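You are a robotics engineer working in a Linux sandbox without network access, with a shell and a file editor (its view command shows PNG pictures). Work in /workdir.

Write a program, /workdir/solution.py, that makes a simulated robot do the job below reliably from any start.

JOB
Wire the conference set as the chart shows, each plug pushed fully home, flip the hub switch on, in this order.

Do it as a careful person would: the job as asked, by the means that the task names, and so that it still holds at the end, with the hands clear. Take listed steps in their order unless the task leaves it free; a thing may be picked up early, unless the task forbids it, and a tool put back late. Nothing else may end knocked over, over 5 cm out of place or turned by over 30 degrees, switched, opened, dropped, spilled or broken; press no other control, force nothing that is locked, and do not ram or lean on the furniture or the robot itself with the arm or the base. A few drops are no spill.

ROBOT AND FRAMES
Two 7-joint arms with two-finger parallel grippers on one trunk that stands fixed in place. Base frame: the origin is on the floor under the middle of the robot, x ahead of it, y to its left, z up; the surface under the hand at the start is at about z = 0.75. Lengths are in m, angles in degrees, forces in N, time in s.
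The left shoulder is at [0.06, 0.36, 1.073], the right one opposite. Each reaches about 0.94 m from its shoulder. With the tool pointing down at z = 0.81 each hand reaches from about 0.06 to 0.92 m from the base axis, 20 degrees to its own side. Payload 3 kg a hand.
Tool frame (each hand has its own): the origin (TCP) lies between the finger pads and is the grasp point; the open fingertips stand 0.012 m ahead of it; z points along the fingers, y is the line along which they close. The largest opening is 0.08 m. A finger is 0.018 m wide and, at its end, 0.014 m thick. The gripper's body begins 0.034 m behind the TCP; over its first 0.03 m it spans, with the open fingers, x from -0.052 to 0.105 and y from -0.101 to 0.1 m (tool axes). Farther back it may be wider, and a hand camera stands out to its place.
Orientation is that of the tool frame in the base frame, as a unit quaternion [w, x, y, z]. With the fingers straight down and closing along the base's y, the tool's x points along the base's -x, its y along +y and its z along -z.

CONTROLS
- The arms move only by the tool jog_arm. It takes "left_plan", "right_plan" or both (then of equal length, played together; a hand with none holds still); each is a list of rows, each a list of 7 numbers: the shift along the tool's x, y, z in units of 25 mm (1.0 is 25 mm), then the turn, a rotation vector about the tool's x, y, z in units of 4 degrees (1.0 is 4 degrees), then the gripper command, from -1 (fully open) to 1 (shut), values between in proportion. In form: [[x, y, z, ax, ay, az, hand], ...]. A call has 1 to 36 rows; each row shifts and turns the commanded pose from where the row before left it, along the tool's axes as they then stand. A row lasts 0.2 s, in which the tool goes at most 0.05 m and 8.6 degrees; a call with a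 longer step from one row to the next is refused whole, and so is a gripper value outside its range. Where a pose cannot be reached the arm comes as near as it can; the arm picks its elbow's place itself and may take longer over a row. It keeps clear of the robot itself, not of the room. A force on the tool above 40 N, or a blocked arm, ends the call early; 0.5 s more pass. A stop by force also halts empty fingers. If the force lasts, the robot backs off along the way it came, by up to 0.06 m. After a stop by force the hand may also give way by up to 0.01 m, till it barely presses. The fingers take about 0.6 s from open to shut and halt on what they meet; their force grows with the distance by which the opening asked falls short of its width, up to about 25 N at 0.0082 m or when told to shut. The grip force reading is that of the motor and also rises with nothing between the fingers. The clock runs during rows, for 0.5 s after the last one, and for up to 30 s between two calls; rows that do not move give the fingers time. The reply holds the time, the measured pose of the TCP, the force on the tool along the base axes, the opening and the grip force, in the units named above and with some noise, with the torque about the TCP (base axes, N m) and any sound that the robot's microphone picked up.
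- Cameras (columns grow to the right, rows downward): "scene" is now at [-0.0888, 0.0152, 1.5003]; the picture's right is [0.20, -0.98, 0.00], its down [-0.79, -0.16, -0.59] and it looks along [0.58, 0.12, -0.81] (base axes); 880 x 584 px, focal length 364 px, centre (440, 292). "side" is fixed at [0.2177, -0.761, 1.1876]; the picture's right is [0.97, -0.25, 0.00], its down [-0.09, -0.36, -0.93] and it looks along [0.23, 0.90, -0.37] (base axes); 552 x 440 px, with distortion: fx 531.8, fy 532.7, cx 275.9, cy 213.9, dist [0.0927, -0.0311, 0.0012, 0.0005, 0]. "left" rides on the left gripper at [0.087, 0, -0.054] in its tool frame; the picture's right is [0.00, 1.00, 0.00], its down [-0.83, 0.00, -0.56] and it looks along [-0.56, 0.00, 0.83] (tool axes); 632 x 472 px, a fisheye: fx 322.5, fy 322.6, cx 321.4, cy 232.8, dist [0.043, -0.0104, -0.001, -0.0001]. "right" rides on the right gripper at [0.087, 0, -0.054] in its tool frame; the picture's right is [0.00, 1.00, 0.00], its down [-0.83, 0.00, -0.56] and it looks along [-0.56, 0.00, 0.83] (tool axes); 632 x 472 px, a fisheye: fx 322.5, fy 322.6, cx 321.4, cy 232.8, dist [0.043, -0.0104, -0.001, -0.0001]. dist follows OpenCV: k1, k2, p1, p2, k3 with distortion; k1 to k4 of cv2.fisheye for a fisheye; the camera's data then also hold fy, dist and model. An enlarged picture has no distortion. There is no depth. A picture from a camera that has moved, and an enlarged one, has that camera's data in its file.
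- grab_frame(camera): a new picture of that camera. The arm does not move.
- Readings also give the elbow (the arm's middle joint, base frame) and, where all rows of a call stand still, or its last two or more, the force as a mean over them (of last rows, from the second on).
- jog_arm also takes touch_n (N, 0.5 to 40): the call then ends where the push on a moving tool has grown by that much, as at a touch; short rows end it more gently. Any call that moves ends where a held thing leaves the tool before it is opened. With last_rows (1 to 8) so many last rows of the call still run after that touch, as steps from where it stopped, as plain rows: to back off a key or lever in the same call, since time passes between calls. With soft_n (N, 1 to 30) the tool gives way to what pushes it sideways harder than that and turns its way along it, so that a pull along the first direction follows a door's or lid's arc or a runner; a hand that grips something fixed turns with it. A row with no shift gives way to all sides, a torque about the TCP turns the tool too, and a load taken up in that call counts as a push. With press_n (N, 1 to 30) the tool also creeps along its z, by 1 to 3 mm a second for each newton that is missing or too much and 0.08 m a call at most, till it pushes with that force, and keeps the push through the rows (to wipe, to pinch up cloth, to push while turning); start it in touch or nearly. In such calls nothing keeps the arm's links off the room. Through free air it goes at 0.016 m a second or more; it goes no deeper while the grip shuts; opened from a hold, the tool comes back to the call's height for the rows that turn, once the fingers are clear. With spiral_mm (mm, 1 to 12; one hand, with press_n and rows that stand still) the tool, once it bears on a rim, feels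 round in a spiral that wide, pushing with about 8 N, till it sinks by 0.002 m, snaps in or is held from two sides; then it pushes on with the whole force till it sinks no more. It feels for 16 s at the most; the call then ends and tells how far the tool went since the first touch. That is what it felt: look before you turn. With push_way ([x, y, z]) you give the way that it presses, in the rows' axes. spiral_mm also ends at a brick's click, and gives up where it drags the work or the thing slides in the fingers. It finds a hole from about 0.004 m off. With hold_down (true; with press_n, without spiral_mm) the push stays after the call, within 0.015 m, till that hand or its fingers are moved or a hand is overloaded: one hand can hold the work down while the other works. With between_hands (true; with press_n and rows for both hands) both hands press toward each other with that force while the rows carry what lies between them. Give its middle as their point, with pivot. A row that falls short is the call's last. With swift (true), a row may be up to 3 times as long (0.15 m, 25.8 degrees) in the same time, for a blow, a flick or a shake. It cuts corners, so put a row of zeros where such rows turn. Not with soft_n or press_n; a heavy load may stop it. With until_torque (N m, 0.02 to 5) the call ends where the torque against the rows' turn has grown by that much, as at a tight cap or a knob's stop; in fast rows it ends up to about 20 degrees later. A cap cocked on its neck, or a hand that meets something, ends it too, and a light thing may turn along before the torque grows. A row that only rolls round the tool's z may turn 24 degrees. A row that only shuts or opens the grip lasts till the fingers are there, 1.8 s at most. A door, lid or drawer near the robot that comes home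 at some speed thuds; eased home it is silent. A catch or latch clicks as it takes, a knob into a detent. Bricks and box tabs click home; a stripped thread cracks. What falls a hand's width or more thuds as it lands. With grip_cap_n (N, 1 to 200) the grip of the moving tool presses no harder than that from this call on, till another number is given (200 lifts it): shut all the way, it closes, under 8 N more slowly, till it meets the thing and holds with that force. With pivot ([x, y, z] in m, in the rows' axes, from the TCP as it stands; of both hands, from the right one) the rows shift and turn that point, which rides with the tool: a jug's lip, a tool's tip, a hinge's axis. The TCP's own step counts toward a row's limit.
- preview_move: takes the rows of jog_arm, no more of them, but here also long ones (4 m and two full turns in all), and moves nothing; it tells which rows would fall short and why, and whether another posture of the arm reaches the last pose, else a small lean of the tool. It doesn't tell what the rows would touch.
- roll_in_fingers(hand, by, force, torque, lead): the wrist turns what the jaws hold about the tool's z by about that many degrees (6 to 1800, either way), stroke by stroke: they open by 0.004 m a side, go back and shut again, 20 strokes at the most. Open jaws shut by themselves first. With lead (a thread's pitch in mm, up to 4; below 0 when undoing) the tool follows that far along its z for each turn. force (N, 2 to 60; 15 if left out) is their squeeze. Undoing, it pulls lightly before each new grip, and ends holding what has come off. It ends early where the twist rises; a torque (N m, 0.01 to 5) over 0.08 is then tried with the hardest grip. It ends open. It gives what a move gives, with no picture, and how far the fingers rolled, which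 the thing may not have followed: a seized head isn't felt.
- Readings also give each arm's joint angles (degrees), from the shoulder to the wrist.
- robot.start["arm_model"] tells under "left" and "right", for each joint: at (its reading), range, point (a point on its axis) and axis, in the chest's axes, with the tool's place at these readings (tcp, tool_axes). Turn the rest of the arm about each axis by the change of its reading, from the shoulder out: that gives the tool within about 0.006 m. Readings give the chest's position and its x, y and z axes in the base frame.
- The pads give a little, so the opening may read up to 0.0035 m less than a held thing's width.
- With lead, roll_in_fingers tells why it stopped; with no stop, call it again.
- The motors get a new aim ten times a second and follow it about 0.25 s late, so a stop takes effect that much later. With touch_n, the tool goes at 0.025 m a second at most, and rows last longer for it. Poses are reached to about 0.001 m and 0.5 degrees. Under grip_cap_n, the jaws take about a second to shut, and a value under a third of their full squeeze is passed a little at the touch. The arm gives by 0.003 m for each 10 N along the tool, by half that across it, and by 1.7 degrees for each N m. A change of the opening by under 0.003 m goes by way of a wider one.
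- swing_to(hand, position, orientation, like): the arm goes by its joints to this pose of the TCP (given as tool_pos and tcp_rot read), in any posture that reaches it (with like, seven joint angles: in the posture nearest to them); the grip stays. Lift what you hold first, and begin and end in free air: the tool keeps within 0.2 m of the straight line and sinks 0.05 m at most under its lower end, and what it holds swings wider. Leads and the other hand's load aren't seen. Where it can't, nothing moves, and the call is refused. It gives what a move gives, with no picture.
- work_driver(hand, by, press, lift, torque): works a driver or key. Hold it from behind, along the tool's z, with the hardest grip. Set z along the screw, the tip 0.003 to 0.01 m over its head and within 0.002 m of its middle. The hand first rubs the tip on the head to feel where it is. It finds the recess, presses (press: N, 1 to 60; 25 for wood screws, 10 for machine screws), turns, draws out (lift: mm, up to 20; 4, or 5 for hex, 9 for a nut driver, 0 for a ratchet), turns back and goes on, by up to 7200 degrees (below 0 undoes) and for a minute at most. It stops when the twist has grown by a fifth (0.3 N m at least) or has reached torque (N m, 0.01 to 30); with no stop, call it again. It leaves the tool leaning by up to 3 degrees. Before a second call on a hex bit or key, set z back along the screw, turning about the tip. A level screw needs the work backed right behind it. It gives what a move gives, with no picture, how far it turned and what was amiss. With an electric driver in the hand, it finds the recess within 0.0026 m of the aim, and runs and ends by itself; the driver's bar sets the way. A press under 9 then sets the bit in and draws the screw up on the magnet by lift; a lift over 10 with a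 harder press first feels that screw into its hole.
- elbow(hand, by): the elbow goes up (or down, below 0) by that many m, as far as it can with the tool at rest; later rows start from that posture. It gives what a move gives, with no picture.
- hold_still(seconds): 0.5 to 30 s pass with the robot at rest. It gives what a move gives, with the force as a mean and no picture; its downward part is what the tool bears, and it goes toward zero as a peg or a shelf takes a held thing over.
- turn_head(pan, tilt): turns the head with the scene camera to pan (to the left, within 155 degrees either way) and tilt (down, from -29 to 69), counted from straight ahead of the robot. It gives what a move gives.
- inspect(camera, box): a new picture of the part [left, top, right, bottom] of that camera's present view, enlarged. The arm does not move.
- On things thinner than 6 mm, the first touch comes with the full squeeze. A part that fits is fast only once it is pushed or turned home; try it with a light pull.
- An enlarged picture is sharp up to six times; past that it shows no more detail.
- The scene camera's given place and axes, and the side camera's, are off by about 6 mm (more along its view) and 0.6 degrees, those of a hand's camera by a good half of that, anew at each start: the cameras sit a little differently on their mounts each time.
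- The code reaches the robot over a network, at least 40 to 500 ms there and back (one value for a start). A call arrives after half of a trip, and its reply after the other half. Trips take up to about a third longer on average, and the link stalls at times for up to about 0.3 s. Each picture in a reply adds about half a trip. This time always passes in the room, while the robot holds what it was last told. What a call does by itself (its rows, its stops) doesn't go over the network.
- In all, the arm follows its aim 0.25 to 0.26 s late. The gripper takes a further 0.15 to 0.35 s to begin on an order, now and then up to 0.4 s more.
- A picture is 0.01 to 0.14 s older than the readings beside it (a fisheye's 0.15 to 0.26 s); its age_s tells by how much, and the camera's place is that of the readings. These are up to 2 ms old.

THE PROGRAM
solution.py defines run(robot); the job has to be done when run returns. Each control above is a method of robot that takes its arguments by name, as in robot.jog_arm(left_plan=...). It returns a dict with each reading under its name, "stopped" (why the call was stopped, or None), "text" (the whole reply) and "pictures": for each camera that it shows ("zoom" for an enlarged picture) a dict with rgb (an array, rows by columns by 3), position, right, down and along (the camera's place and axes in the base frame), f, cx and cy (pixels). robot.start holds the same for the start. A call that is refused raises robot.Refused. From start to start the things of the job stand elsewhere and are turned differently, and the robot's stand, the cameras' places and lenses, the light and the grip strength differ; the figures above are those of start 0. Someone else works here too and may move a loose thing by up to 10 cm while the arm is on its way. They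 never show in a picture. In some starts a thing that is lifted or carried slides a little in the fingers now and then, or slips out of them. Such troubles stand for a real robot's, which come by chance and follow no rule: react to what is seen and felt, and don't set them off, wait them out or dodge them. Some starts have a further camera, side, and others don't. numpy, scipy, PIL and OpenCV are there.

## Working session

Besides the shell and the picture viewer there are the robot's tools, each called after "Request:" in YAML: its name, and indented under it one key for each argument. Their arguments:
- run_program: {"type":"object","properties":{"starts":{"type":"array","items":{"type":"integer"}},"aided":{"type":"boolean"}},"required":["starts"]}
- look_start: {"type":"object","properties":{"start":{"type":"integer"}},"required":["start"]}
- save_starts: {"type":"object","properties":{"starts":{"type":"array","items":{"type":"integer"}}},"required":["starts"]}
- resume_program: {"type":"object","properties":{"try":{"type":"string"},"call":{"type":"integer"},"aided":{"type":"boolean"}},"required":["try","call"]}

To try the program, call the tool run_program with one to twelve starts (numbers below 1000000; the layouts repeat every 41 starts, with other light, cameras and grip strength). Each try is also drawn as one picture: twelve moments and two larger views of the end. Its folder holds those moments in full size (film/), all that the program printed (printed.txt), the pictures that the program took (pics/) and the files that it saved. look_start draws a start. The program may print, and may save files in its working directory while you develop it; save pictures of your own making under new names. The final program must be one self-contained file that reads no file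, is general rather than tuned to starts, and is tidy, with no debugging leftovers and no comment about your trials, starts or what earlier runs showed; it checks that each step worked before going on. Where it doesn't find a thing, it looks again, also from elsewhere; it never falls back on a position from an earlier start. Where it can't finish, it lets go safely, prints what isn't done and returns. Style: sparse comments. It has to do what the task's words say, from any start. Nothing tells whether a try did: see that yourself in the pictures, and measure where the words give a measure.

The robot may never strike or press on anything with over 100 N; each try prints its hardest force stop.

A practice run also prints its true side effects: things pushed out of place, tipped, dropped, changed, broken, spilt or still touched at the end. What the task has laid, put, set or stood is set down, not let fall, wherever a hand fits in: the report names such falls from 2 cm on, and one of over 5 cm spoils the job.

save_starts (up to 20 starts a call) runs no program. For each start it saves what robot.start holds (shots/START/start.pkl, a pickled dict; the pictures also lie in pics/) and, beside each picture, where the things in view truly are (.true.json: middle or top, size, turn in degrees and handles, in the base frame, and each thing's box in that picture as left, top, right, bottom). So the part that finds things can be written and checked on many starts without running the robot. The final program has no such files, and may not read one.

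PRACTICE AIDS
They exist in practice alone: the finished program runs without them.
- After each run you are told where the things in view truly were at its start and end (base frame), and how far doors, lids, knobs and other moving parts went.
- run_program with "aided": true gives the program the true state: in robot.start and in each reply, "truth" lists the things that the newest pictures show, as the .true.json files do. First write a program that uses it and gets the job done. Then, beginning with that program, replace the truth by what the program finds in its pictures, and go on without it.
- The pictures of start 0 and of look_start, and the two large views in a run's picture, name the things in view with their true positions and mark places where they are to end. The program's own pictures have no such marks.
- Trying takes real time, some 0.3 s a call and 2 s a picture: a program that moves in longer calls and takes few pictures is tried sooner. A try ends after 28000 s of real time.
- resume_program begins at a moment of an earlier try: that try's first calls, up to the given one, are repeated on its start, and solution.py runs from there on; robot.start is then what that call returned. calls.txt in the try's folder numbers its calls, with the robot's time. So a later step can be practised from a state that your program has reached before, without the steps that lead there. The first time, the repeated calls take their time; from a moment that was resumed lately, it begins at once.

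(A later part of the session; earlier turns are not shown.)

```bash
cd /workdir && cat src/80_job.py
```

```text
ORDER = ("red", "black", "white", "green", "blue")
TRIES = 12
ROUNDS = 3
HOVER = 0.08
# Where a pin feels for its socket, in mm (ahead, left, up) from where it was seen.
FEELS = np.array([(0, 0, 0), (0, 0, 3), (0, -2.2, 0.5), (0, 2.2, 0.5), (0, 0, -2.8), (0, 0, 6)]) * MM
REST_POSTURE = np.array([0, -30, 0, 127, 0, 84, 0])


class Job:
    def __init__(self, robot):
        self.robot = robot
        self.arms = [Arm(robot, "left"), Arm(robot, "right")]
        self.bench = Bench(robot)
        self.grips_tried, self.cables_tried, self.misses = Counter(), [], 0
        self.snapped = {}
        self.switched_on = False

    def other(self, arm):
        return self.arms[arm is self.arms[0]]

    def rise(self, arm):
        if arm.aim[2] < SAFE_HEIGHT - 0.01:
            arm.go(at_height(arm.aim, SAFE_HEIGHT), step=0.048)

    def rest_place(self, arm):
        return np.array([0.45, self.bench.middle + 0.35 * arm.sign, 1.22])

    def rest(self, arm):
        """Takes an empty hand up, out of the head camera's view and the other arm's way."""
        if np.linalg.norm(arm.aim - self.rest_place(arm)) > 0.03:
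            self.rise(arm)
            arm.swing(self.rest_place(arm), tool_axes(), REST_POSTURE)

    def make_room(self, arm, path):
        """Takes a resting hand farther off if the other one's path comes near it."""
        place = self.rest_place(arm)
        if min(abs(point[1] - place[1]) for point, _ in path) < 0.25 and np.linalg.norm(arm.aim - place) < 0.03:
            arm.swing(place + ([0.15, 0, 0.15] if arm.side == "left" else [0.05, -0.15, 0.15]), tool_axes(), REST_POSTURE)

    def look(self):
        for arm in self.arms:
            self.rest(arm)
        self.bench.look()

    def hand_view(self, arm):
        return arm.look(np.array([0.48, self.bench.middle + 0.2 * arm.sign, TABLE]), 0.27)

    def look_until(self, found):
        """Looks with each hand's camera from two places, till found() holds."""
        for x, arm in product((0.45, 0.38), self.arms):
            if found():
                break
            arm.go([x, self.bench.middle + 0.2 * arm.sign, 1.1], still=2)
            self.bench.read(self.hand_view(arm))
            self.rest(arm)
        return found()

    def prepare(self):
        for arm in self.arms:
            self.rest(arm)
            arm.set_width(0.03)
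            arm.calibrate() or arm.calibrate()
        self.bench.look()
        if self.bench.hub:
            self.bench.align([self.hand_view(arm) for arm in self.arms])
        return self.look_until(lambda: self.bench.hub)

    def hover(self, arm, path, posture, width):
        """Brings the empty hand over the start of a path, in a posture that suits all of it."""
        self.make_room(self.other(arm), path)
        here = [(arm.aim, arm.aim_axes), (path[1][0] + HOVER * UP, path[1][1])]
        if arm.aim[2] < SAFE_HEIGHT - 0.01 and arm.linkage.ease(arm.joints, here + path[1:], self.bench.wall) > EASY:
            return True
        self.rise(arm)
        return arm.swing(*path[0], posture) and arm.follow(here[1:], width=width, step=0.048, still=1)

    def set_fingers(self, arm, place, axes, width, feel):
        """Brings the open fingers down to a place, or on to the table; tells how far above the place they ended."""
        above = place + 0.016 * UP
        if not arm.follow([(place + 0.05 * UP, axes), (above, axes)], width, 0.02):
            return np.inf
        arm.settle(above, UP)
        heights = np.r_[4, 3, 2, np.arange(1.2, -8 if feel else 1, -0.8)] * MM + place[2]
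        touched = not arm.follow([(at_height(arm.aim, z), axes) for z in heights], step=0.003, touch_n=3)
        short = arm.position[2] - place[2]
        if touched:
            if feel and not arm.felt_table and abs(short) < 2 * MM:
                arm.table, arm.felt_table = arm.table + short, True
            arm.shift(0.3 * MM * UP)
        return short

    def pick_up(self, colour, plug, end):
        """Takes hold of a plug, if it can for that end's socket, and lifts it; None if the hand stays empty."""
        bench, kind = self.bench, KINDS[colour]
        grip = best_grip(bench, self.arms, colour, plug, end, self.grips_tried)
        if grip is None or not self.hover(grip.arm, route(bench, grip), grip.posture, grip.width):
            return None
        arm = grip.arm
        guess = plug._replace(point=at_height(plug.point, arm.table + kind.height / 2 * MM))
        view = arm.look(guess.point - 0.008 * heading(plug.yaw), 0.065)
        plug = fit_plug(view, colour, guess, 12 * MM)
        if plug.score < 0.42:
            return None
        grip = best_grip(bench, [arm], colour, plug, end, self.grips_tried,
                         find_strands(bench, view, colour, plug, plug.point - guess.point))
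        if grip is None:
            self.misses += 1
            return None
        self.grips_tried.update([grip.style, grip.socket is None])
        feel = not (arm.felt_table or grip.pitch > 10 or abs(grip.axes[2, 1]) > 0.01)
        if (self.hover(arm, route(bench, grip), grip.posture, grip.width)
                and self.set_fingers(arm, grip.place, grip.axes, grip.width, feel) < (7 - grip.pitch / 6) * MM):
            arm.set_width(0)
            if self.holds(grip):
                raised = arm.position[2] - grip.place[2] - (arm.table + kind.height / 2 * MM - guess.point[2])
                grip = grip._replace(place=arm.position, hold=grip.hold + raised * UP)
                arm.follow(lift_path(bench, grip), step=0.02)
                return grip
            arm.set_width(grip.width)
        arm.shift(0.04 * UP, step=0.02)
        return None

    def holds(self, grip):
        return abs(grip.arm.opening / MM + 1.1 - KINDS[grip.colour].width) < 1.4

    def lay_down(self, grip, wanted):
        """Sets a held plug down on a free spot."""
        arm, spot, axes = grip.arm, free_spot(self.bench, grip, wanted), tool_axes(0, grip.pitch)
        arm.follow([(at_height(spot, CARRY_HEIGHT), axes), (at_height(spot, arm.table + 0.035), axes)], step=0.02)
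        arm.go(at_height(arm.aim, arm.table + tip_depth(grip.pitch) + MM), step=0.003, touch_n=3)
        arm.set_width(grip.width)
        arm.shift(0.04 * UP, step=0.02)

    def pull_out(self, colour):
        """Draws a lead out from among the others by its cable and lays it down on top; tells whether that worked."""
        tow = best_tow(self.bench, self.arms, colour, self.cables_tried)
        if tow is None:
            return False
        arm, (place, axes) = tow.arm, tow.draw[0]
        self.cables_tried.append(place)
        if not self.hover(arm, from_above(tow.draw + tow.lay), tow.posture, CABLE_OPENING):
            return False
        guess = tow.cable._replace(point=at_height(place, arm.table + 2 * MM))
        cable = fit_cable(arm.look(guess.point, 0.05), colour, guess)
        if cable.score < 0.35:
            return False
        place, axes = at_height(cable.point, place[2]), frame(cable.yaw - guess.yaw) @ axes
        done = False
        if self.set_fingers(arm, place, axes, CABLE_OPENING, True) < 6 * MM:
            arm.set_width(0)
            if 1.5 * MM < arm.opening < 5 * MM:
                done = arm.follow(tow.draw[1:], step=0.005, touch_n=4) and arm.follow(tow.lay, step=0.012)
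                if not done and arm.opening > 1.5 * MM:
                    arm.go([np.clip(arm.aim[0], 0.3, 0.42), arm.aim[1], arm.table + 0.025], step=0.005, touch_n=4)
            arm.set_width(CABLE_OPENING)
        arm.shift(0.04 * UP, step=0.02)
        return done

    def sight_socket(self, grip, end):
        """Looks at a socket past the held plug, from one side and then from the other."""
        arm, guess = grip.arm, self.bench.socket(grip.colour, end)
        guess = guess._replace(point=at_height(guess.point, arm.table + SOCKET_HEIGHT))
        side = near_side(self.bench, grip, guess)
        for side, radius in ((side, 0.06), (-side, 0.08)):
            if not arm.follow(sight_path(self.bench, grip, guess, side), step=0.025, still=1):
                break
            if socket := find_socket(arm.look(guess.point, radius), grip.colour, guess, radius / 3, radius / 3):
                self.bench.set_socket(grip.colour, end, socket)
                return socket
        return None

    def push_in(self, grip, socket, offsets):
        """Pushes the plug at its socket from each offset in turn; tells whether its pin went in."""
        arm, way, path = grip.arm, heading(socket.yaw), entry_path(grip, socket)
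        pin, start, arm.snapped = KINDS[grip.colour].pin * MM, path[-1][0], False
        for offset in offsets if arm.follow(path, step=0.02, still=1) else []:
            place = start + frame(socket.yaw) @ offset
            if offset.any():
                place += ((arm.position - start) @ way - 4 * MM) * way
                arm.follow([(arm.aim - 4 * MM * way, arm.aim_axes), (place, path[-1][1])], step=0.005)
            arm.settle(place, way)
            for _ in range(2):
                if not arm.snapped:
                    arm.shift((self.bench.rear + 0.02 - arm.position[0]) * way, step=0.002, touch_n=15)
            if arm.snapped or self.pin_is_in(arm, way):
                return True
        arm.shift(-(pin + 0.008) * way, step=0.005)
        arm.shift(0.04 * UP - 0.01 * way, step=0.02)
        return False

    def pin_is_in(self, arm, way):
        """A plug that is in its socket can't rise without the device."""
        place = arm.aim
        free = arm.shift(6 * MM * UP - MM * way, step=0.0015, still=3, touch_n=6) and arm.force[2] > -1.6
        arm.go(place, step=0.003)
        return not free

    def push_by_boot(self, grip, way):
        """Takes a new hold behind a plug that is partly in, so that the hand neither cocks it nor meets the device."""
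        arm = grip.arm
        arm.set_width((KINDS[grip.colour].width + 6) * MM)
        arm.shift(-(boot_hold(grip.pitch) + grip.hold[0]) * way + (3 * MM - grip.hold[2]) * UP, step=0.01)
        arm.set_width(0)
        for force in (16, 26):
            if arm.opening > 2 * MM and not arm.snapped:
                arm.shift(0.04 * way, step=0.0015, touch_n=force)

    def let_go(self, arm, colour, way):
        arm.set_width((KINDS[colour].width + 7) * MM)
        arm.follow([(arm.aim + up * UP - back * way, arm.aim_axes) for up, back in ((0.03, 0.008), (0.06, 0.03))], step=0.03)

    def wire_end(self, colour):
        """Tries to seat one plug of a lead; tells whether the plug could be picked up."""
        bench = self.bench
        end, plug = next_end(bench, colour)
        grip = self.pick_up(colour, plug, end)
        if grip is None:
            return False
        arm = grip.arm
        for offsets in (FEELS[:1], FEELS) if grip.socket and self.holds(grip) else ():
            socket = self.sight_socket(grip, end)
            if socket is None or not self.holds(grip):
                break
            if self.push_in(grip, socket, offsets):
                way = heading(socket.yaw)
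                front = at_height(arm.position - frame(socket.yaw) @ grip.hold, socket.point[2])
                bench.set_socket(colour, end, socket._replace(point=front + max((socket.point - front) @ way, 0) * way))
                bench.plugged.add((colour, end))
                if not arm.snapped:
                    self.push_by_boot(grip, way)
                self.snapped[colour, end] = arm.snapped
                self.grips_tried.clear()
                self.let_go(arm, colour, way)
                arm.go(at_height(arm.aim - 0.03 * way, SAFE_HEIGHT), step=0.048)
                if not arm.snapped:
                    self.look()
                    self.press_home(colour, end)
                return True
        if arm.opening > 2 * MM:
            toward = np.clip(bench.socket(colour, end).point[1] - arm.position[1], -0.08, 0.08)
            self.lay_down(grip, np.array([0.46, arm.position[1] + toward, TABLE]))
        return True

    def wire_lead(self, colour):
        """A lead that lies under a wired one, or whose plug can't be picked up twice running, is pulled out first."""
        bench = self.bench
        self.grips_tried, self.cables_tried = Counter(), []
        self.misses = 2 * (len(bench.open_ends(colour)) == 2 and bench.crosses_wired_lead(colour))
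        for _ in range(TRIES):
            if not bench.open_ends(colour):
                return
            if colour == "black" and colour not in bench.devices:
                self.fetch_block()
            elif not self.look_until(lambda: colour in bench.devices and len(bench.lines[colour])):
                return
            elif self.misses > 1 or not bench.loose[colour]:
                self.misses = 0 if self.pull_out(colour) else (self.misses + 1) % 5
            elif self.wire_end(colour):
                self.misses = 0
            else:
                self.misses += 1
            self.look()

    def press_home(self, colour, end):
        """Presses a seated plug again by its boot, in case the work beside it has loosened it."""
        bench = self.bench
        grip = boot_grip(bench, self.arms, colour, end)
        if grip is None:
            return
        arm, way = grip.arm, heading(grip.socket.yaw)
        self.rest(self.other(arm))
        behind = grip.place - 0.016 * way
        if not (self.hover(arm, from_above([(behind, grip.axes)]), grip.posture, grip.width)
                and arm.go(behind + HOVER * UP, grip.axes, width=grip.width, still=1)):
            return
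        guess = grip.socket._replace(point=at_height(grip.socket.point - HALF_BODY * way, arm.table + SOCKET_HEIGHT))
        plug = fit_plug(arm.look(guess.point - 0.008 * way, 0.05), colour, guess, 12 * MM)
        moved = (plug.point - guess.point) * (plug.score > 0.3)
        bench.set_socket(colour, end, grip.socket._replace(point=grip.socket.point + moved))
        place = grip.place + moved
        arm.go(place + 0.022 * UP, step=0.02)
        arm.settle(place + 0.022 * UP, UP)
        if arm.go(at_height(arm.aim, place[2]), step=0.005, touch_n=4):
            arm.set_width(0)
            if arm.opening > 2 * MM:
                travel, force = (0.012, 13) if self.snapped[colour, end] else (0.05, 22)
                arm.snapped = False
                arm.shift(travel * way, step=0.0015, touch_n=force)
                self.snapped[colour, end] |= arm.snapped
            elif (colour, end) in bench.empty:
                bench.plugged.discard((colour, end))
        self.let_go(arm, colour, way)

    def unfinished(self):
        return [port for port in product(KINDS, ENDS) if port not in self.bench.plugged or not self.snapped[port]]

    def work(self):
        if not self.prepare():
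            return
        for _ in range(ROUNDS):
            for colour in ORDER:
                self.wire_lead(colour)
            if len(self.bench.plugged) == len(KINDS) * len(ENDS):
                for port in sorted(self.bench.plugged, key=lambda port: -self.bench.socket(*port).point[1]):
                    self.press_home(*port)
                self.look()
            if not self.unfinished():
                self.switch_on()
                return

    def switch_on(self):
        """Slides the switch over with the outside of a finger, so that the hand keeps off the microphones."""
        arm, hub = self.arms[1], self.bench.hub
        for _ in range(4):
            axes, right = tool_axes(hub.yaw, 8), heading(hub.yaw - 90)
            above = hub.point + frame(hub.yaw) @ [-0.03, -0.04, 0.12]
            arm.follow([(at_height(above, SAFE_HEIGHT), axes), (above, axes)], width=0.05, still=1)
            view = arm.look(hub.point + frame(hub.yaw) @ SWITCH_PLACE, 0.05)
            slider = find_slider(view, hub)
            if slider is None:
                continue
            if (slider - hub.point) @ right + SWITCH_PLACE[1] > 0.7 * SWITCH_TRAVEL:
                self.switched_on = True
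                return
            start = at_height(slider - 0.05 * right - 0.002 * heading(hub.yaw), arm.table + 0.073)
            arm.follow([(start + 0.04 * UP, axes), (start + 0.015 * UP, axes)], step=0.02)
            if arm.go(start, step=0.004, touch_n=4):
                arm.shift((SWITCH_TRAVEL + 0.012) * right, step=0.002, touch_n=5)
                arm.shift(-0.006 * right)
            arm.shift(0.04 * UP, step=0.02)

    def sight_block(self, block):
        arm = self.arms[0]
        arm.go([block.point[0] - 0.03, self.bench.middle + 0.35, TABLE + 0.18], tool_axes(), width=0.08, still=1)
        block = find_block(arm.look(block.point, 0.11), block.point, 0.06, block.yaw + np.arange(-40, 41, 5))
        return block if block.score > 0.62 else None

    def rake_block(self, block):
        """Draws the power block sideways from beside the chart, where the hand has no room."""
        arm, axes = self.arms[0], tool_axes(-90, 15)
        extent = np.abs(frame(block.yaw)[1, :2]) @ BLOCK_SIZE[:2] / 2
        hook = block.point + [0.004, -extent - 0.01, 0.002]
        arm.follow([(block.point + [0, 0.03, 0.08], axes), (block.point + [0.004, -0.01, 0.022], axes)], width=0)
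        if arm.follow([(hook + 0.02 * UP, axes), (hook, axes)], step=0.005, touch_n=5):
            arm.shift([0, self.bench.middle + 0.31 - hook[1], 0], step=0.005, touch_n=20)
        arm.follow([(arm.position - [0, 0.004, 0], axes), (arm.position + 0.07 * UP, axes)])

    def fetch_block(self):
        """Brings the power block from behind the rail, where no plug fits in, to the end of the row."""
        arm, bench = self.arms[0], self.bench
        goal = np.array([0.55, bench.middle + BLOCK_SLOT, TABLE + BLOCK_SIZE[2]])
        for colour, plugs in bench.loose.items():
            for plug in plugs:
                if abs(plug.point[1] - goal[1]) < 0.07 and plug.point[0] > goal[0] - 0.082:
                    if grip := self.pick_up(colour, plug, None):
                        self.lay_down(grip, np.array([goal[0] - 0.11, *plug.point[1:]]))
                    return
        middle = np.array([0.74, bench.middle + 0.35, goal[2]])
        block = find_block(bench.head_view(self.robot.grab_frame(camera="scene")["pictures"]["scene"], bench.camera_error),
                           middle, 0.14, np.arange(-60, 61, 5))
        arm.go([0.55, middle[1], TABLE + 0.25])
        block = self.sight_block(block if block.score > 0.55 else Sighting(middle, 0, 0))
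        if block and block.point[1] < bench.middle + 0.335:
            self.rake_block(block)
            block = self.sight_block(block._replace(point=block.point + [0, 0.04, 0]))
        if not block or block.point[1] < bench.middle + 0.335:
            return
        axes = tool_axes(block.yaw, -12)
        arm.follow([(block.point + 0.07 * UP, axes), (block.point + 0.022 * UP, axes)], still=1)
        arm.settle(block.point + 0.022 * UP, UP)
        arm.go(at_height(arm.aim, block.point[2] - 6 * MM), step=0.004, touch_n=6)
        if arm.position[2] < block.point[2] + 2 * MM:
            arm.set_width(0)
            if abs(arm.opening - BLOCK_SIZE[1]) < 3 * MM:
                self.carry_block(goal)
            else:
                arm.set_width(0.08)

    def carry_block(self, goal):
        arm, axes = self.arms[0], tool_axes(0, -12)
        arm.follow([(at_height(arm.aim, SAFE_HEIGHT), arm.aim_axes), (at_height(goal + [0.15, 0, 0], SAFE_HEIGHT), axes),
                    (at_height(goal, SAFE_HEIGHT), axes), (goal + 0.01 * UP, axes)], step=0.015)
        arm.shift(-0.03 * UP, step=0.002, touch_n=4)
        arm.set_width(0.08)
        # Held by its front, the block slides into the row without the hand meeting the camera beside it.
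        arm.go(arm.position - [0.036, 0, 0.006], tool_axes(0, 12), step=0.01)
        arm.set_width(0)
        arm.go([self.bench.devices.get("white", self.bench.hub).point[0], *arm.aim[1:]], step=0.005)
        arm.set_width(0.08)
        arm.shift([-0.03, 0, 0.03], step=0.02)

    def finish(self):
        for arm in self.arms:
            if arm.width == 0 and arm.opening > 2 * MM:
                arm.go(at_height(arm.aim, arm.table + 0.013), step=0.005, touch_n=3)
                arm.set_width(min(arm.opening + 0.008, 0.08))
            self.rest(arm)

    def report(self):
        left = [f"{colour} lead at the {end}" for colour, end in self.unfinished()]
        left += [] if self.switched_on else ["hub switch"]
        print("Not done: " + ", ".join(left) if left else "All ten plugs are home and the hub is switched on.")


def run(robot):
    job = Job(robot)
    for step in (job.work, job.finish):
        try:
            step()
        except robot.Refused as refusal:
            print("The robot refused a call:", refusal)
    job.report()
```

```bash
cd /workdir && cat src/72_tow.py src/60_bench.py src/65_trace.py; ls; ls runs 2>/dev/null | tail
```

```text
CABLE_OPENING = 14 * MM


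def fit_cable(view, colour, guess):
    """Refines the place and heading of a stretch of cable."""
    grid = level_grid(guess.point, 0, 0.045, 0.045, MM)
    share = lead_shares(view, grid, MM)[colour]
    found = []
    for yaw in guess.yaw + np.arange(-24, 25, 3):
        strip = level_grid(guess.point, yaw, 0.012, 0.02, MM)
        scores = ndimage.correlate1d(on_grid(share, grid, strip).mean(0), np.r_[-1, -1, 0, 0, 0, 2, 2, 2, 0, 0, 0, -1, -1] / 6)
        found.append(Sighting(strip[len(strip) // 2, scores.argmax()], yaw, scores.max()))
    return max(found, key=lambda cable: cable.score)


def cable_grips(bench, colour, tried):
    """Cost, place with the cable's heading toward the loose plug, and hanging length of each free stretch of a lead."""
    line, whole = bench.lines[colour], len(bench.open_ends(colour)) == 2
    others = [points for other, points in bench.lines.items() if other != colour]
    for i in range(12, len(line) - 12, 2):
        near, far, yaw = i * TRACE_STEP, (len(line) - i) * TRACE_STEP, bearing(line[i - 2] - line[i + 2])
        along, aside, _ = np.abs((np.vstack(others + [line[:i - 10], line[i + 10:]]) - line[i]) @ frame(yaw)).T
        gap = np.maximum(along - 9 * MM, aside - CABLE_OPENING / 2 - 14 * MM).min()
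        if gap > 0 and on_grid(bench.shares[colour], bench.grid, line[i - 1:i + 2]).min() > 0.2 and (whole or near < 0.2):
            cost = 12 * (abs(near - far) if whole else near) + 4 * ramp(gap, 9 * MM, 0)
            cost += 3 * sum(np.linalg.norm((place - line[i])[:2]) < 0.025 for place in tried)
            hang = max(near, far) + max(LEAD_LENGTH - near - far, 0) / 2 if whole else near
            yield cost, Sighting(line[i], yaw, 1.0), hang


def lay_travel(hang):
    """How far back the hand draws a hanging plug as it lowers it, so that the plug falls over forward."""
    return min(0.8 * (hang - 0.04), 0.17)


def tether(bench, colour, point, hang):
    """The point, drawn toward a lead's seated plug till the cable from there to the hand is slack."""
    for end in set(ENDS) - set(bench.open_ends(colour)):
        out = point - bench.socket(colour, end).point + [0.04, 0, 0]
        radius = np.sqrt(max((LEAD_LENGTH - 0.06 - hang) ** 2 - out[2] ** 2, 0.1 ** 2))
        point = point - at_height(out, 0) * max(1 - radius / np.hypot(*out[:2]), 0)
    return point


def lay_spots(bench, colour):
    """Costs, places and headings for laying a hanging lead down near its sockets, with room around its plugs."""
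    ends = bench.open_ends(colour)
    wanted = np.mean([(bench.socket(colour, end) or bench.hub).point[1] for end in ends])
    spots = box_corners((0.42, 0.44, 0.46, 0.48), bench.middle + np.arange(-0.4, 0.391, 0.01), [TABLE])
    plugs = box_corners((-0.025, -0.01, 0.005), (-0.04, 0.04) if len(ends) == 2 else [0], [0])
    options = []
    for yaw in (0, -15, 15, -30, 30):
        crowd = crowding(bench, colour, spots[:, None] + plugs @ frame(yaw).T)
        costs = 4 * (crowd.mean(1) + crowd.max(1)) + np.abs(spots[:, :2] - [0.46, wanted]) @ [15, 3] + abs(yaw) / 30
        options += [(cost, spot, yaw) for cost, spot in zip(costs, spots)]
    return sorted(options, key=lambda option: option[0])


def has_room(bench, arm, place, yaw):
    return CRAMPED < stretch(arm, place, yaw, 0) < REACH and clearance(bench, place, tool_axes(yaw), CABLE_OPENING) > 4 * MM


def draw_path(bench, arm, colour, place, axes, hang, above):
    """Up and away from the plugs, so that they slide out from under other leads; a lead that slips falls on the table."""
    line = bench.lines[colour]
    hanging = line if len(bench.open_ends(colour)) == 2 else line[:int(hang / TRACE_STEP)]
    away = 0.2 * hang * heading(bearing(place - hanging.mean(0)))
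    path = [(place, axes)]
    for share, nearest in ((0.3, FRONT_EDGE + 0.04), (0.9, FRONT_EDGE + 0.08)):
        point = place + away + share * np.array([0, np.clip(above[1] - place[1], -hang, hang), hang])
        point[0] = np.clip(point[0], nearest, 0.47)
        while stretch(arm, point, 0, 0) < CRAMPED:
            point[0] += 0.01
        path.append((backed_off(bench, tether(bench, colour, point, hang), axes), axes))
    return path


def tow_paths(bench, arm, colour, cable, hang, yaw, spots):
    """Cost and paths of a tow for a hand that takes the cable at this heading; None if the arm can't make it."""
    place = at_height(cable.point, arm.table + tip_depth(0))
    facing, ahead = cable.yaw, 0.04
    if len(bench.open_ends(colour)) == 2:
        facing, ahead = cable.yaw + np.copysign(90, (bench.lines[colour].mean(0) - place) @ heading(cable.yaw + 90)), 0
    for cost, spot, way in spots if has_room(bench, arm, place, yaw) else ():
        turned = wrap(yaw + way - facing)
        above = at_height(spot - ahead * heading(way), arm.table + hang + 0.055)
        last = at_height(above - lay_travel(hang) * heading(way), arm.table + 0.018)
        if (last[0] > FRONT_EDGE + 0.025 and abs(turned - yaw) < 175 and np.allclose(tether(bench, colour, above, hang), above)
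                and has_room(bench, arm, above, turned) and has_room(bench, arm, last, turned)):
            draw = draw_path(bench, arm, colour, place, tool_axes(yaw), hang, above) + [(above, tool_axes(turned))]
            return cost + abs(turned - yaw) / 90, draw, [(point, tool_axes(turned)) for point in (above - 0.035 * UP, last)]
    return None


def best_tow(bench, arms, colour, tried):
    spots, options = lay_spots(bench, colour), []
    for cost, cable, hang in sorted(cable_grips(bench, colour, tried), key=lambda option: option[0]):
        for arm, turn in product(arms, (0, 180)) if len(options) < 12 else ():
            if paths := tow_paths(bench, arm, colour, cable, hang, wrap(cable.yaw + turn), spots):
                options.append((cost + paths[0], arm, cable, *paths[1:]))
    best, least = None, np.inf
    for cost, arm, cable, draw, lay in sorted(options, key=lambda option: option[0]):
        if cost < least - 0.5:
            strain, posture = arm.linkage.easiest_posture(from_above(draw + lay), bench.wall)
            if cost + strain < least:
                best, least = Tow(arm, cable, draw, lay, posture), cost + strain
    return best

# Boxes in mm (ahead, left, up) from the table under a socket.
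BASE = ((0, 88), (-38, 38), (0, 56))
MICROPHONE = [BASE, ((50, 80), (-6, 6), (56, 140)), ((28, 62), (-12, 12), (140, 197))]
DEVICE_SHAPES = {"black": [BASE], "white": [BASE, ((19, 70), (-37, 37), (66, 122)), ((11, 19), (-14, 14), (80, 108))],
                 "red": MICROPHONE, "blue": MICROPHONE, "green": [((0, 88), (-70, 70), (0, 150))]}
HUB_SHAPE = [((0, 88), (-103, 103), (0, 56)), ((30, 44), (-72, -48), (56, 72))]
SEATED_PLUG = ((-48, 0), (-9, 9), (25, 39))
SIDE_WALL = 0.517
FRONT_EDGE = 0.252
BENCH_CELL = 1.5 * MM
TRACE_STEP = 5 * MM
ENDS = ("device", "hub")


class Bench:
    """Where the sockets, the loose plugs and the cables are."""

    def __init__(self, robot):
        self.robot = robot
        self.camera_error = np.zeros(6)
        self.whole = self.view = self.grid = self.hub = None
        self.devices, self.loose, self.shares, self.cables, self.lines = {}, {}, {}, {}, {}
        self.empty, self.plugged = {}, set()

    @property
    def middle(self):
        return self.hub.point[1] if self.hub else 0.0

    @property
    def wall(self):
        return self.middle + SIDE_WALL

    @property
    def rear(self):
        """How far ahead the front of a device is when it stands at the rail."""
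        return max(socket.point[0] for socket in (self.hub, *self.devices.values()))

    def on_table(self, points):
        return (points[..., 0] > FRONT_EDGE) & (np.abs(points[..., 1] - self.middle) < SIDE_WALL - 0.01)

    def socket(self, colour, end):
        if end == "device":
            return self.devices.get(colour)
        return self.hub._replace(point=self.hub.point + KINDS[colour].slot * HUB_PITCH * heading(self.hub.yaw + 90))

    def set_socket(self, colour, end, socket):
        if end == "device":
            self.devices[colour] = socket
        else:
            self.hub = socket._replace(point=socket.point - KINDS[colour].slot * HUB_PITCH * heading(socket.yaw + 90))

    def open_ends(self, colour):
        return [end for end in ENDS if (colour, end) not in self.plugged]

    def solids(self, plugs=True):
        """Origin, axes and limits of each box that stands in the hand's way."""
        shapes = [(self.hub, HUB_SHAPE)] + [(socket, DEVICE_SHAPES[colour]) for colour, socket in self.devices.items()]
        shapes += [(self.socket(*port), [SEATED_PLUG]) for port in self.plugged if plugs]
        return [(at_height(socket.point, TABLE), frame(socket.yaw), np.array(box) * MM)
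                for socket, boxes in shapes for box in boxes]

    def head_view(self, picture, error):
        view = View(picture)
        view.position = view.position + 8 * MM * error[:3]
        view.axes = Rotation.from_rotvec(0.01 * error[3:]).as_matrix() @ view.axes
        return view

    def look(self):
        if self.whole is None:
            self.robot.turn_head(pan=3, tilt=52)
            self.whole = View(self.robot.grab_frame(camera="scene")["pictures"]["scene"])
        corners = box_corners((0.29, 0.68), (self.middle - 0.48, self.middle + 0.48), [TABLE])
        self.read(self.head_view(zoom(self.robot, "scene", self.whole, self.whole.project(corners)), self.camera_error))

    def read(self, view):
        self.read_sockets(view)
        if self.hub:
            self.view = view
            self.grid, self.shares, self.loose = self.read_leads(view)
            self.cables = {colour: long_parts(share) for colour, share in self.shares.items()}
            for colour, plugs in self.loose.items():
                if sum(plug.score > 0.62 for plug in plugs) > len(self.open_ends(colour)):
                    self.plugged.discard(max(((colour, end) for end in ENDS if (colour, end) in self.empty.keys() & self.plugged),
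                                             key=self.empty.get, default=None))
                del plugs[len(self.open_ends(colour)):]
                line = self.lines[colour] = trace_lead(self, colour)
                plugs[:] = map(facing_away, plugs, (line, line[::-1]))

    def cable_at(self, colour, points):
        """How much these points in space are in line with a part of that lead."""
        return on_grid(self.cables[colour], self.grid, self.view.slide_to(points, self.grid[0, 0, 2]))

    def crosses_wired_lead(self, colour):
        wired = [self.lines[other] for other, _ in self.plugged if other != colour]
        return any((np.linalg.norm(line[:, None] - self.lines[colour], axis=2) < TRACE_STEP).any() for line in wired)

    def read_sockets(self, view):
        found = {}
        for colour in KINDS:
            rough = [socket for x in (0.585, 0.5) for socket in scan_sockets(
                view, colour, np.array([x, self.middle, TABLE + SOCKET_HEIGHT]), [0], 0.56, 0.07, cell=1.0)]
            fits = [fit_socket(view, colour, socket) for socket in distinct(rough, 0.02)[:3] if socket.score > 0.78]
            found[colour] = [socket for socket in fits if socket.score > 0.82]
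        votes = [(colour, socket, socket.point - [0, KINDS[colour].slot * HUB_PITCH, 0])
                 for colour in KINDS for socket in found[colour]]
        rows = [{colour: socket for colour, socket, other in votes if np.linalg.norm(other - middle) < 0.025}
                for _, _, middle in votes if not self.hub or np.linalg.norm(middle - self.hub.point) < 0.105]
        row = max(rows, key=len, default={})
        if len(row) < (1 if self.hub else 3):
            row = {}
        yaw = np.median([socket.yaw for socket in row.values()] or 0)
        seen = {(colour, "hub"): socket._replace(yaw=yaw) for colour, socket in row.items()}
        for colour in KINDS if row or self.hub else ():
            if others := [socket for socket in found[colour] if socket is not row.get(colour)]:
                seen[colour, "device"] = others[0]
        self.empty = {port: socket.score for port, socket in seen.items()}
        for port, socket in seen.items():
            if port not in self.plugged:
                self.set_socket(*port, socket)

    def read_leads(self, view):
        for origin, axes, box in self.solids():
            view.hide(origin + box_corners(*(box + [-3 * MM, 3 * MM])) @ axes.T)
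        grid = level_grid(np.array([0.42, self.middle, TABLE + 6 * MM]), 0, 0.19, 0.52, BENCH_CELL)
        shares = {colour: share * self.on_table(grid) for colour, share in lead_shares(view, grid, BENCH_CELL).items()}
        return grid, shares, {colour: [plug for plug in match_plugs(view, colour, grid, BENCH_CELL, share)[:2]
                                       if plug.score > 0.45] for colour, share in shares.items()}

    def align(self, hand_views):
        """Corrects the head camera by the plugs that the hand cameras see too."""
        pairs = [(far.point, near.point) for view in hand_views for colour, plugs in self.read_leads(view)[2].items()
                 for near in plugs for far in self.loose[colour] if np.linalg.norm(near.point - far.point) < 0.035]
        if pairs:
            far, near = map(np.array, zip(*pairs))
            picture, pixels = self.view.picture, self.view.project(far)
            self.camera_error = least_squares(
                lambda x: np.r_[(self.head_view(picture, x).project(near) - pixels).ravel() / 3, x], np.zeros(6),
                loss="soft_l1").x
            self.read(self.head_view(picture, self.camera_error))


def long_parts(share):
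    """A slightly widened mask of a lead, without specks."""
    labels, _ = ndimage.label(cv2.dilate(share, disc(10 * MM, BENCH_CELL)) > 0.4)
    areas = np.bincount(labels.ravel()) * BENCH_CELL ** 2
    return (labels > 0) & (areas[labels] > 0.0007)


def on_grid(image, grid, points):
    """Values of an image over a level grid at these points."""
    cells = (points - grid[0, 0])[..., :2] / (grid[1, 0, 0] - grid[0, 0, 0])
    return ndimage.map_coordinates(image.astype(np.float32), np.moveaxis(cells, -1, 0), order=1)



def grid_graph(cost):
    """Joins each cell to its eight neighbours."""
    nodes = np.arange(cost.size).reshape(cost.shape)
    first, second = np.hstack([[a.ravel(), b.ravel()] for a, b in (
        (nodes[1:], nodes[:-1]), (nodes[:, 1:], nodes[:, :-1]),
        (nodes[1:, 1:], nodes[:-1, :-1]), (nodes[1:, :-1], nodes[:-1, 1:]))])
    lengths = np.hypot(*np.subtract(np.divmod(first, cost.shape[1]), np.divmod(second, cost.shape[1])))
    return coo_matrix((lengths * (cost.flat[first] + cost.flat[second]) / 2, (first, second)), (cost.size,) * 2).tocsr()


def trace_lead(bench, colour):
    """Points along a lead, from a loose plug to its other end; none if it isn't seen."""
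    points, share = bench.grid[::2, ::2], (bench.shares[colour] * bench.cables[colour])[::2, ::2]
    own = share.ravel() > 0.4
    if own.sum() < 20:
        return np.empty((0, 3))
    unseen = ~(bench.on_table(points) & bench.view.shows(points))
    toll = np.where(unseen, 1, np.where(sum(bench.cables.values())[::2, ::2], 5, 30))
    graph = grid_graph(2 * BENCH_CELL * (1 + toll * ramp(share, 0.6, 0.1)))
    points = points.reshape(-1, 3)

    def farthest(sources, limit):
        distance = dijkstra(graph, False, sources, min_only=True)
        return np.where(own & (distance < limit), distance, -1).argmax()

    def way(start, end):
        before, nodes = dijkstra(graph, False, end, return_predecessors=True)[1], [start]
        while nodes[-1] != end:
            nodes.append(before[nodes[-1]])
        return nodes

    known = [plug.point for plug in bench.loose[colour]]
    known += [bench.view.slide_to(bench.socket(*port).point - [0.05, 0, 0], points[0, 2])
              for port in sorted(bench.plugged) if port[0] == colour]
    ends = [(np.linalg.norm(points - point, axis=1) + ~own).argmin() for point in known]
    while len(ends) < 2:
        ends.insert(0, farthest(ends or [ndimage.uniform_filter(share, 25).argmax()], 1.7 * LEAD_LENGTH))
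    nodes = way(*ends)
    if len(nodes) * 2 * BENCH_CELL < LEAD_LENGTH / 2:
        bend = farthest(ends, 0.85 * LEAD_LENGTH)
        nodes = way(ends[0], bend) + way(bend, ends[1])
    line = ndimage.gaussian_filter1d(points[nodes], 2.5, axis=0, mode="nearest")
    run = np.r_[0, np.cumsum(np.linalg.norm(np.diff(line, axis=0), axis=1))]
    return np.column_stack([np.interp(np.arange(0, run[-1], TRACE_STEP), run, axis) for axis in line.T])


def facing_away(plug, line):
    """A plug points away from its cable."""
    backward = len(line) > 12 and (line[6:12].mean(0) - plug.point) @ heading(plug.yaw) > 0.02
    return plug._replace(yaw=wrap(plug.yaw + 180 * backward))

M3.pkl
ba.py
build.sh
dev.py
ed.py
grid.py
hold.py
ik.py
ik2.py
mkres.py
mont.py
ortho.py
pics
reg.py
runs
shots
solution.py
src
start0
t1.py
t2.py
t3.py
t4.py
t5.py
t6.py
tr.sh
v
012_start43
013_start7
014_start7
015_start0
015_start11
015_start44
016_start44
017_start41
018_start41
019_start53
```

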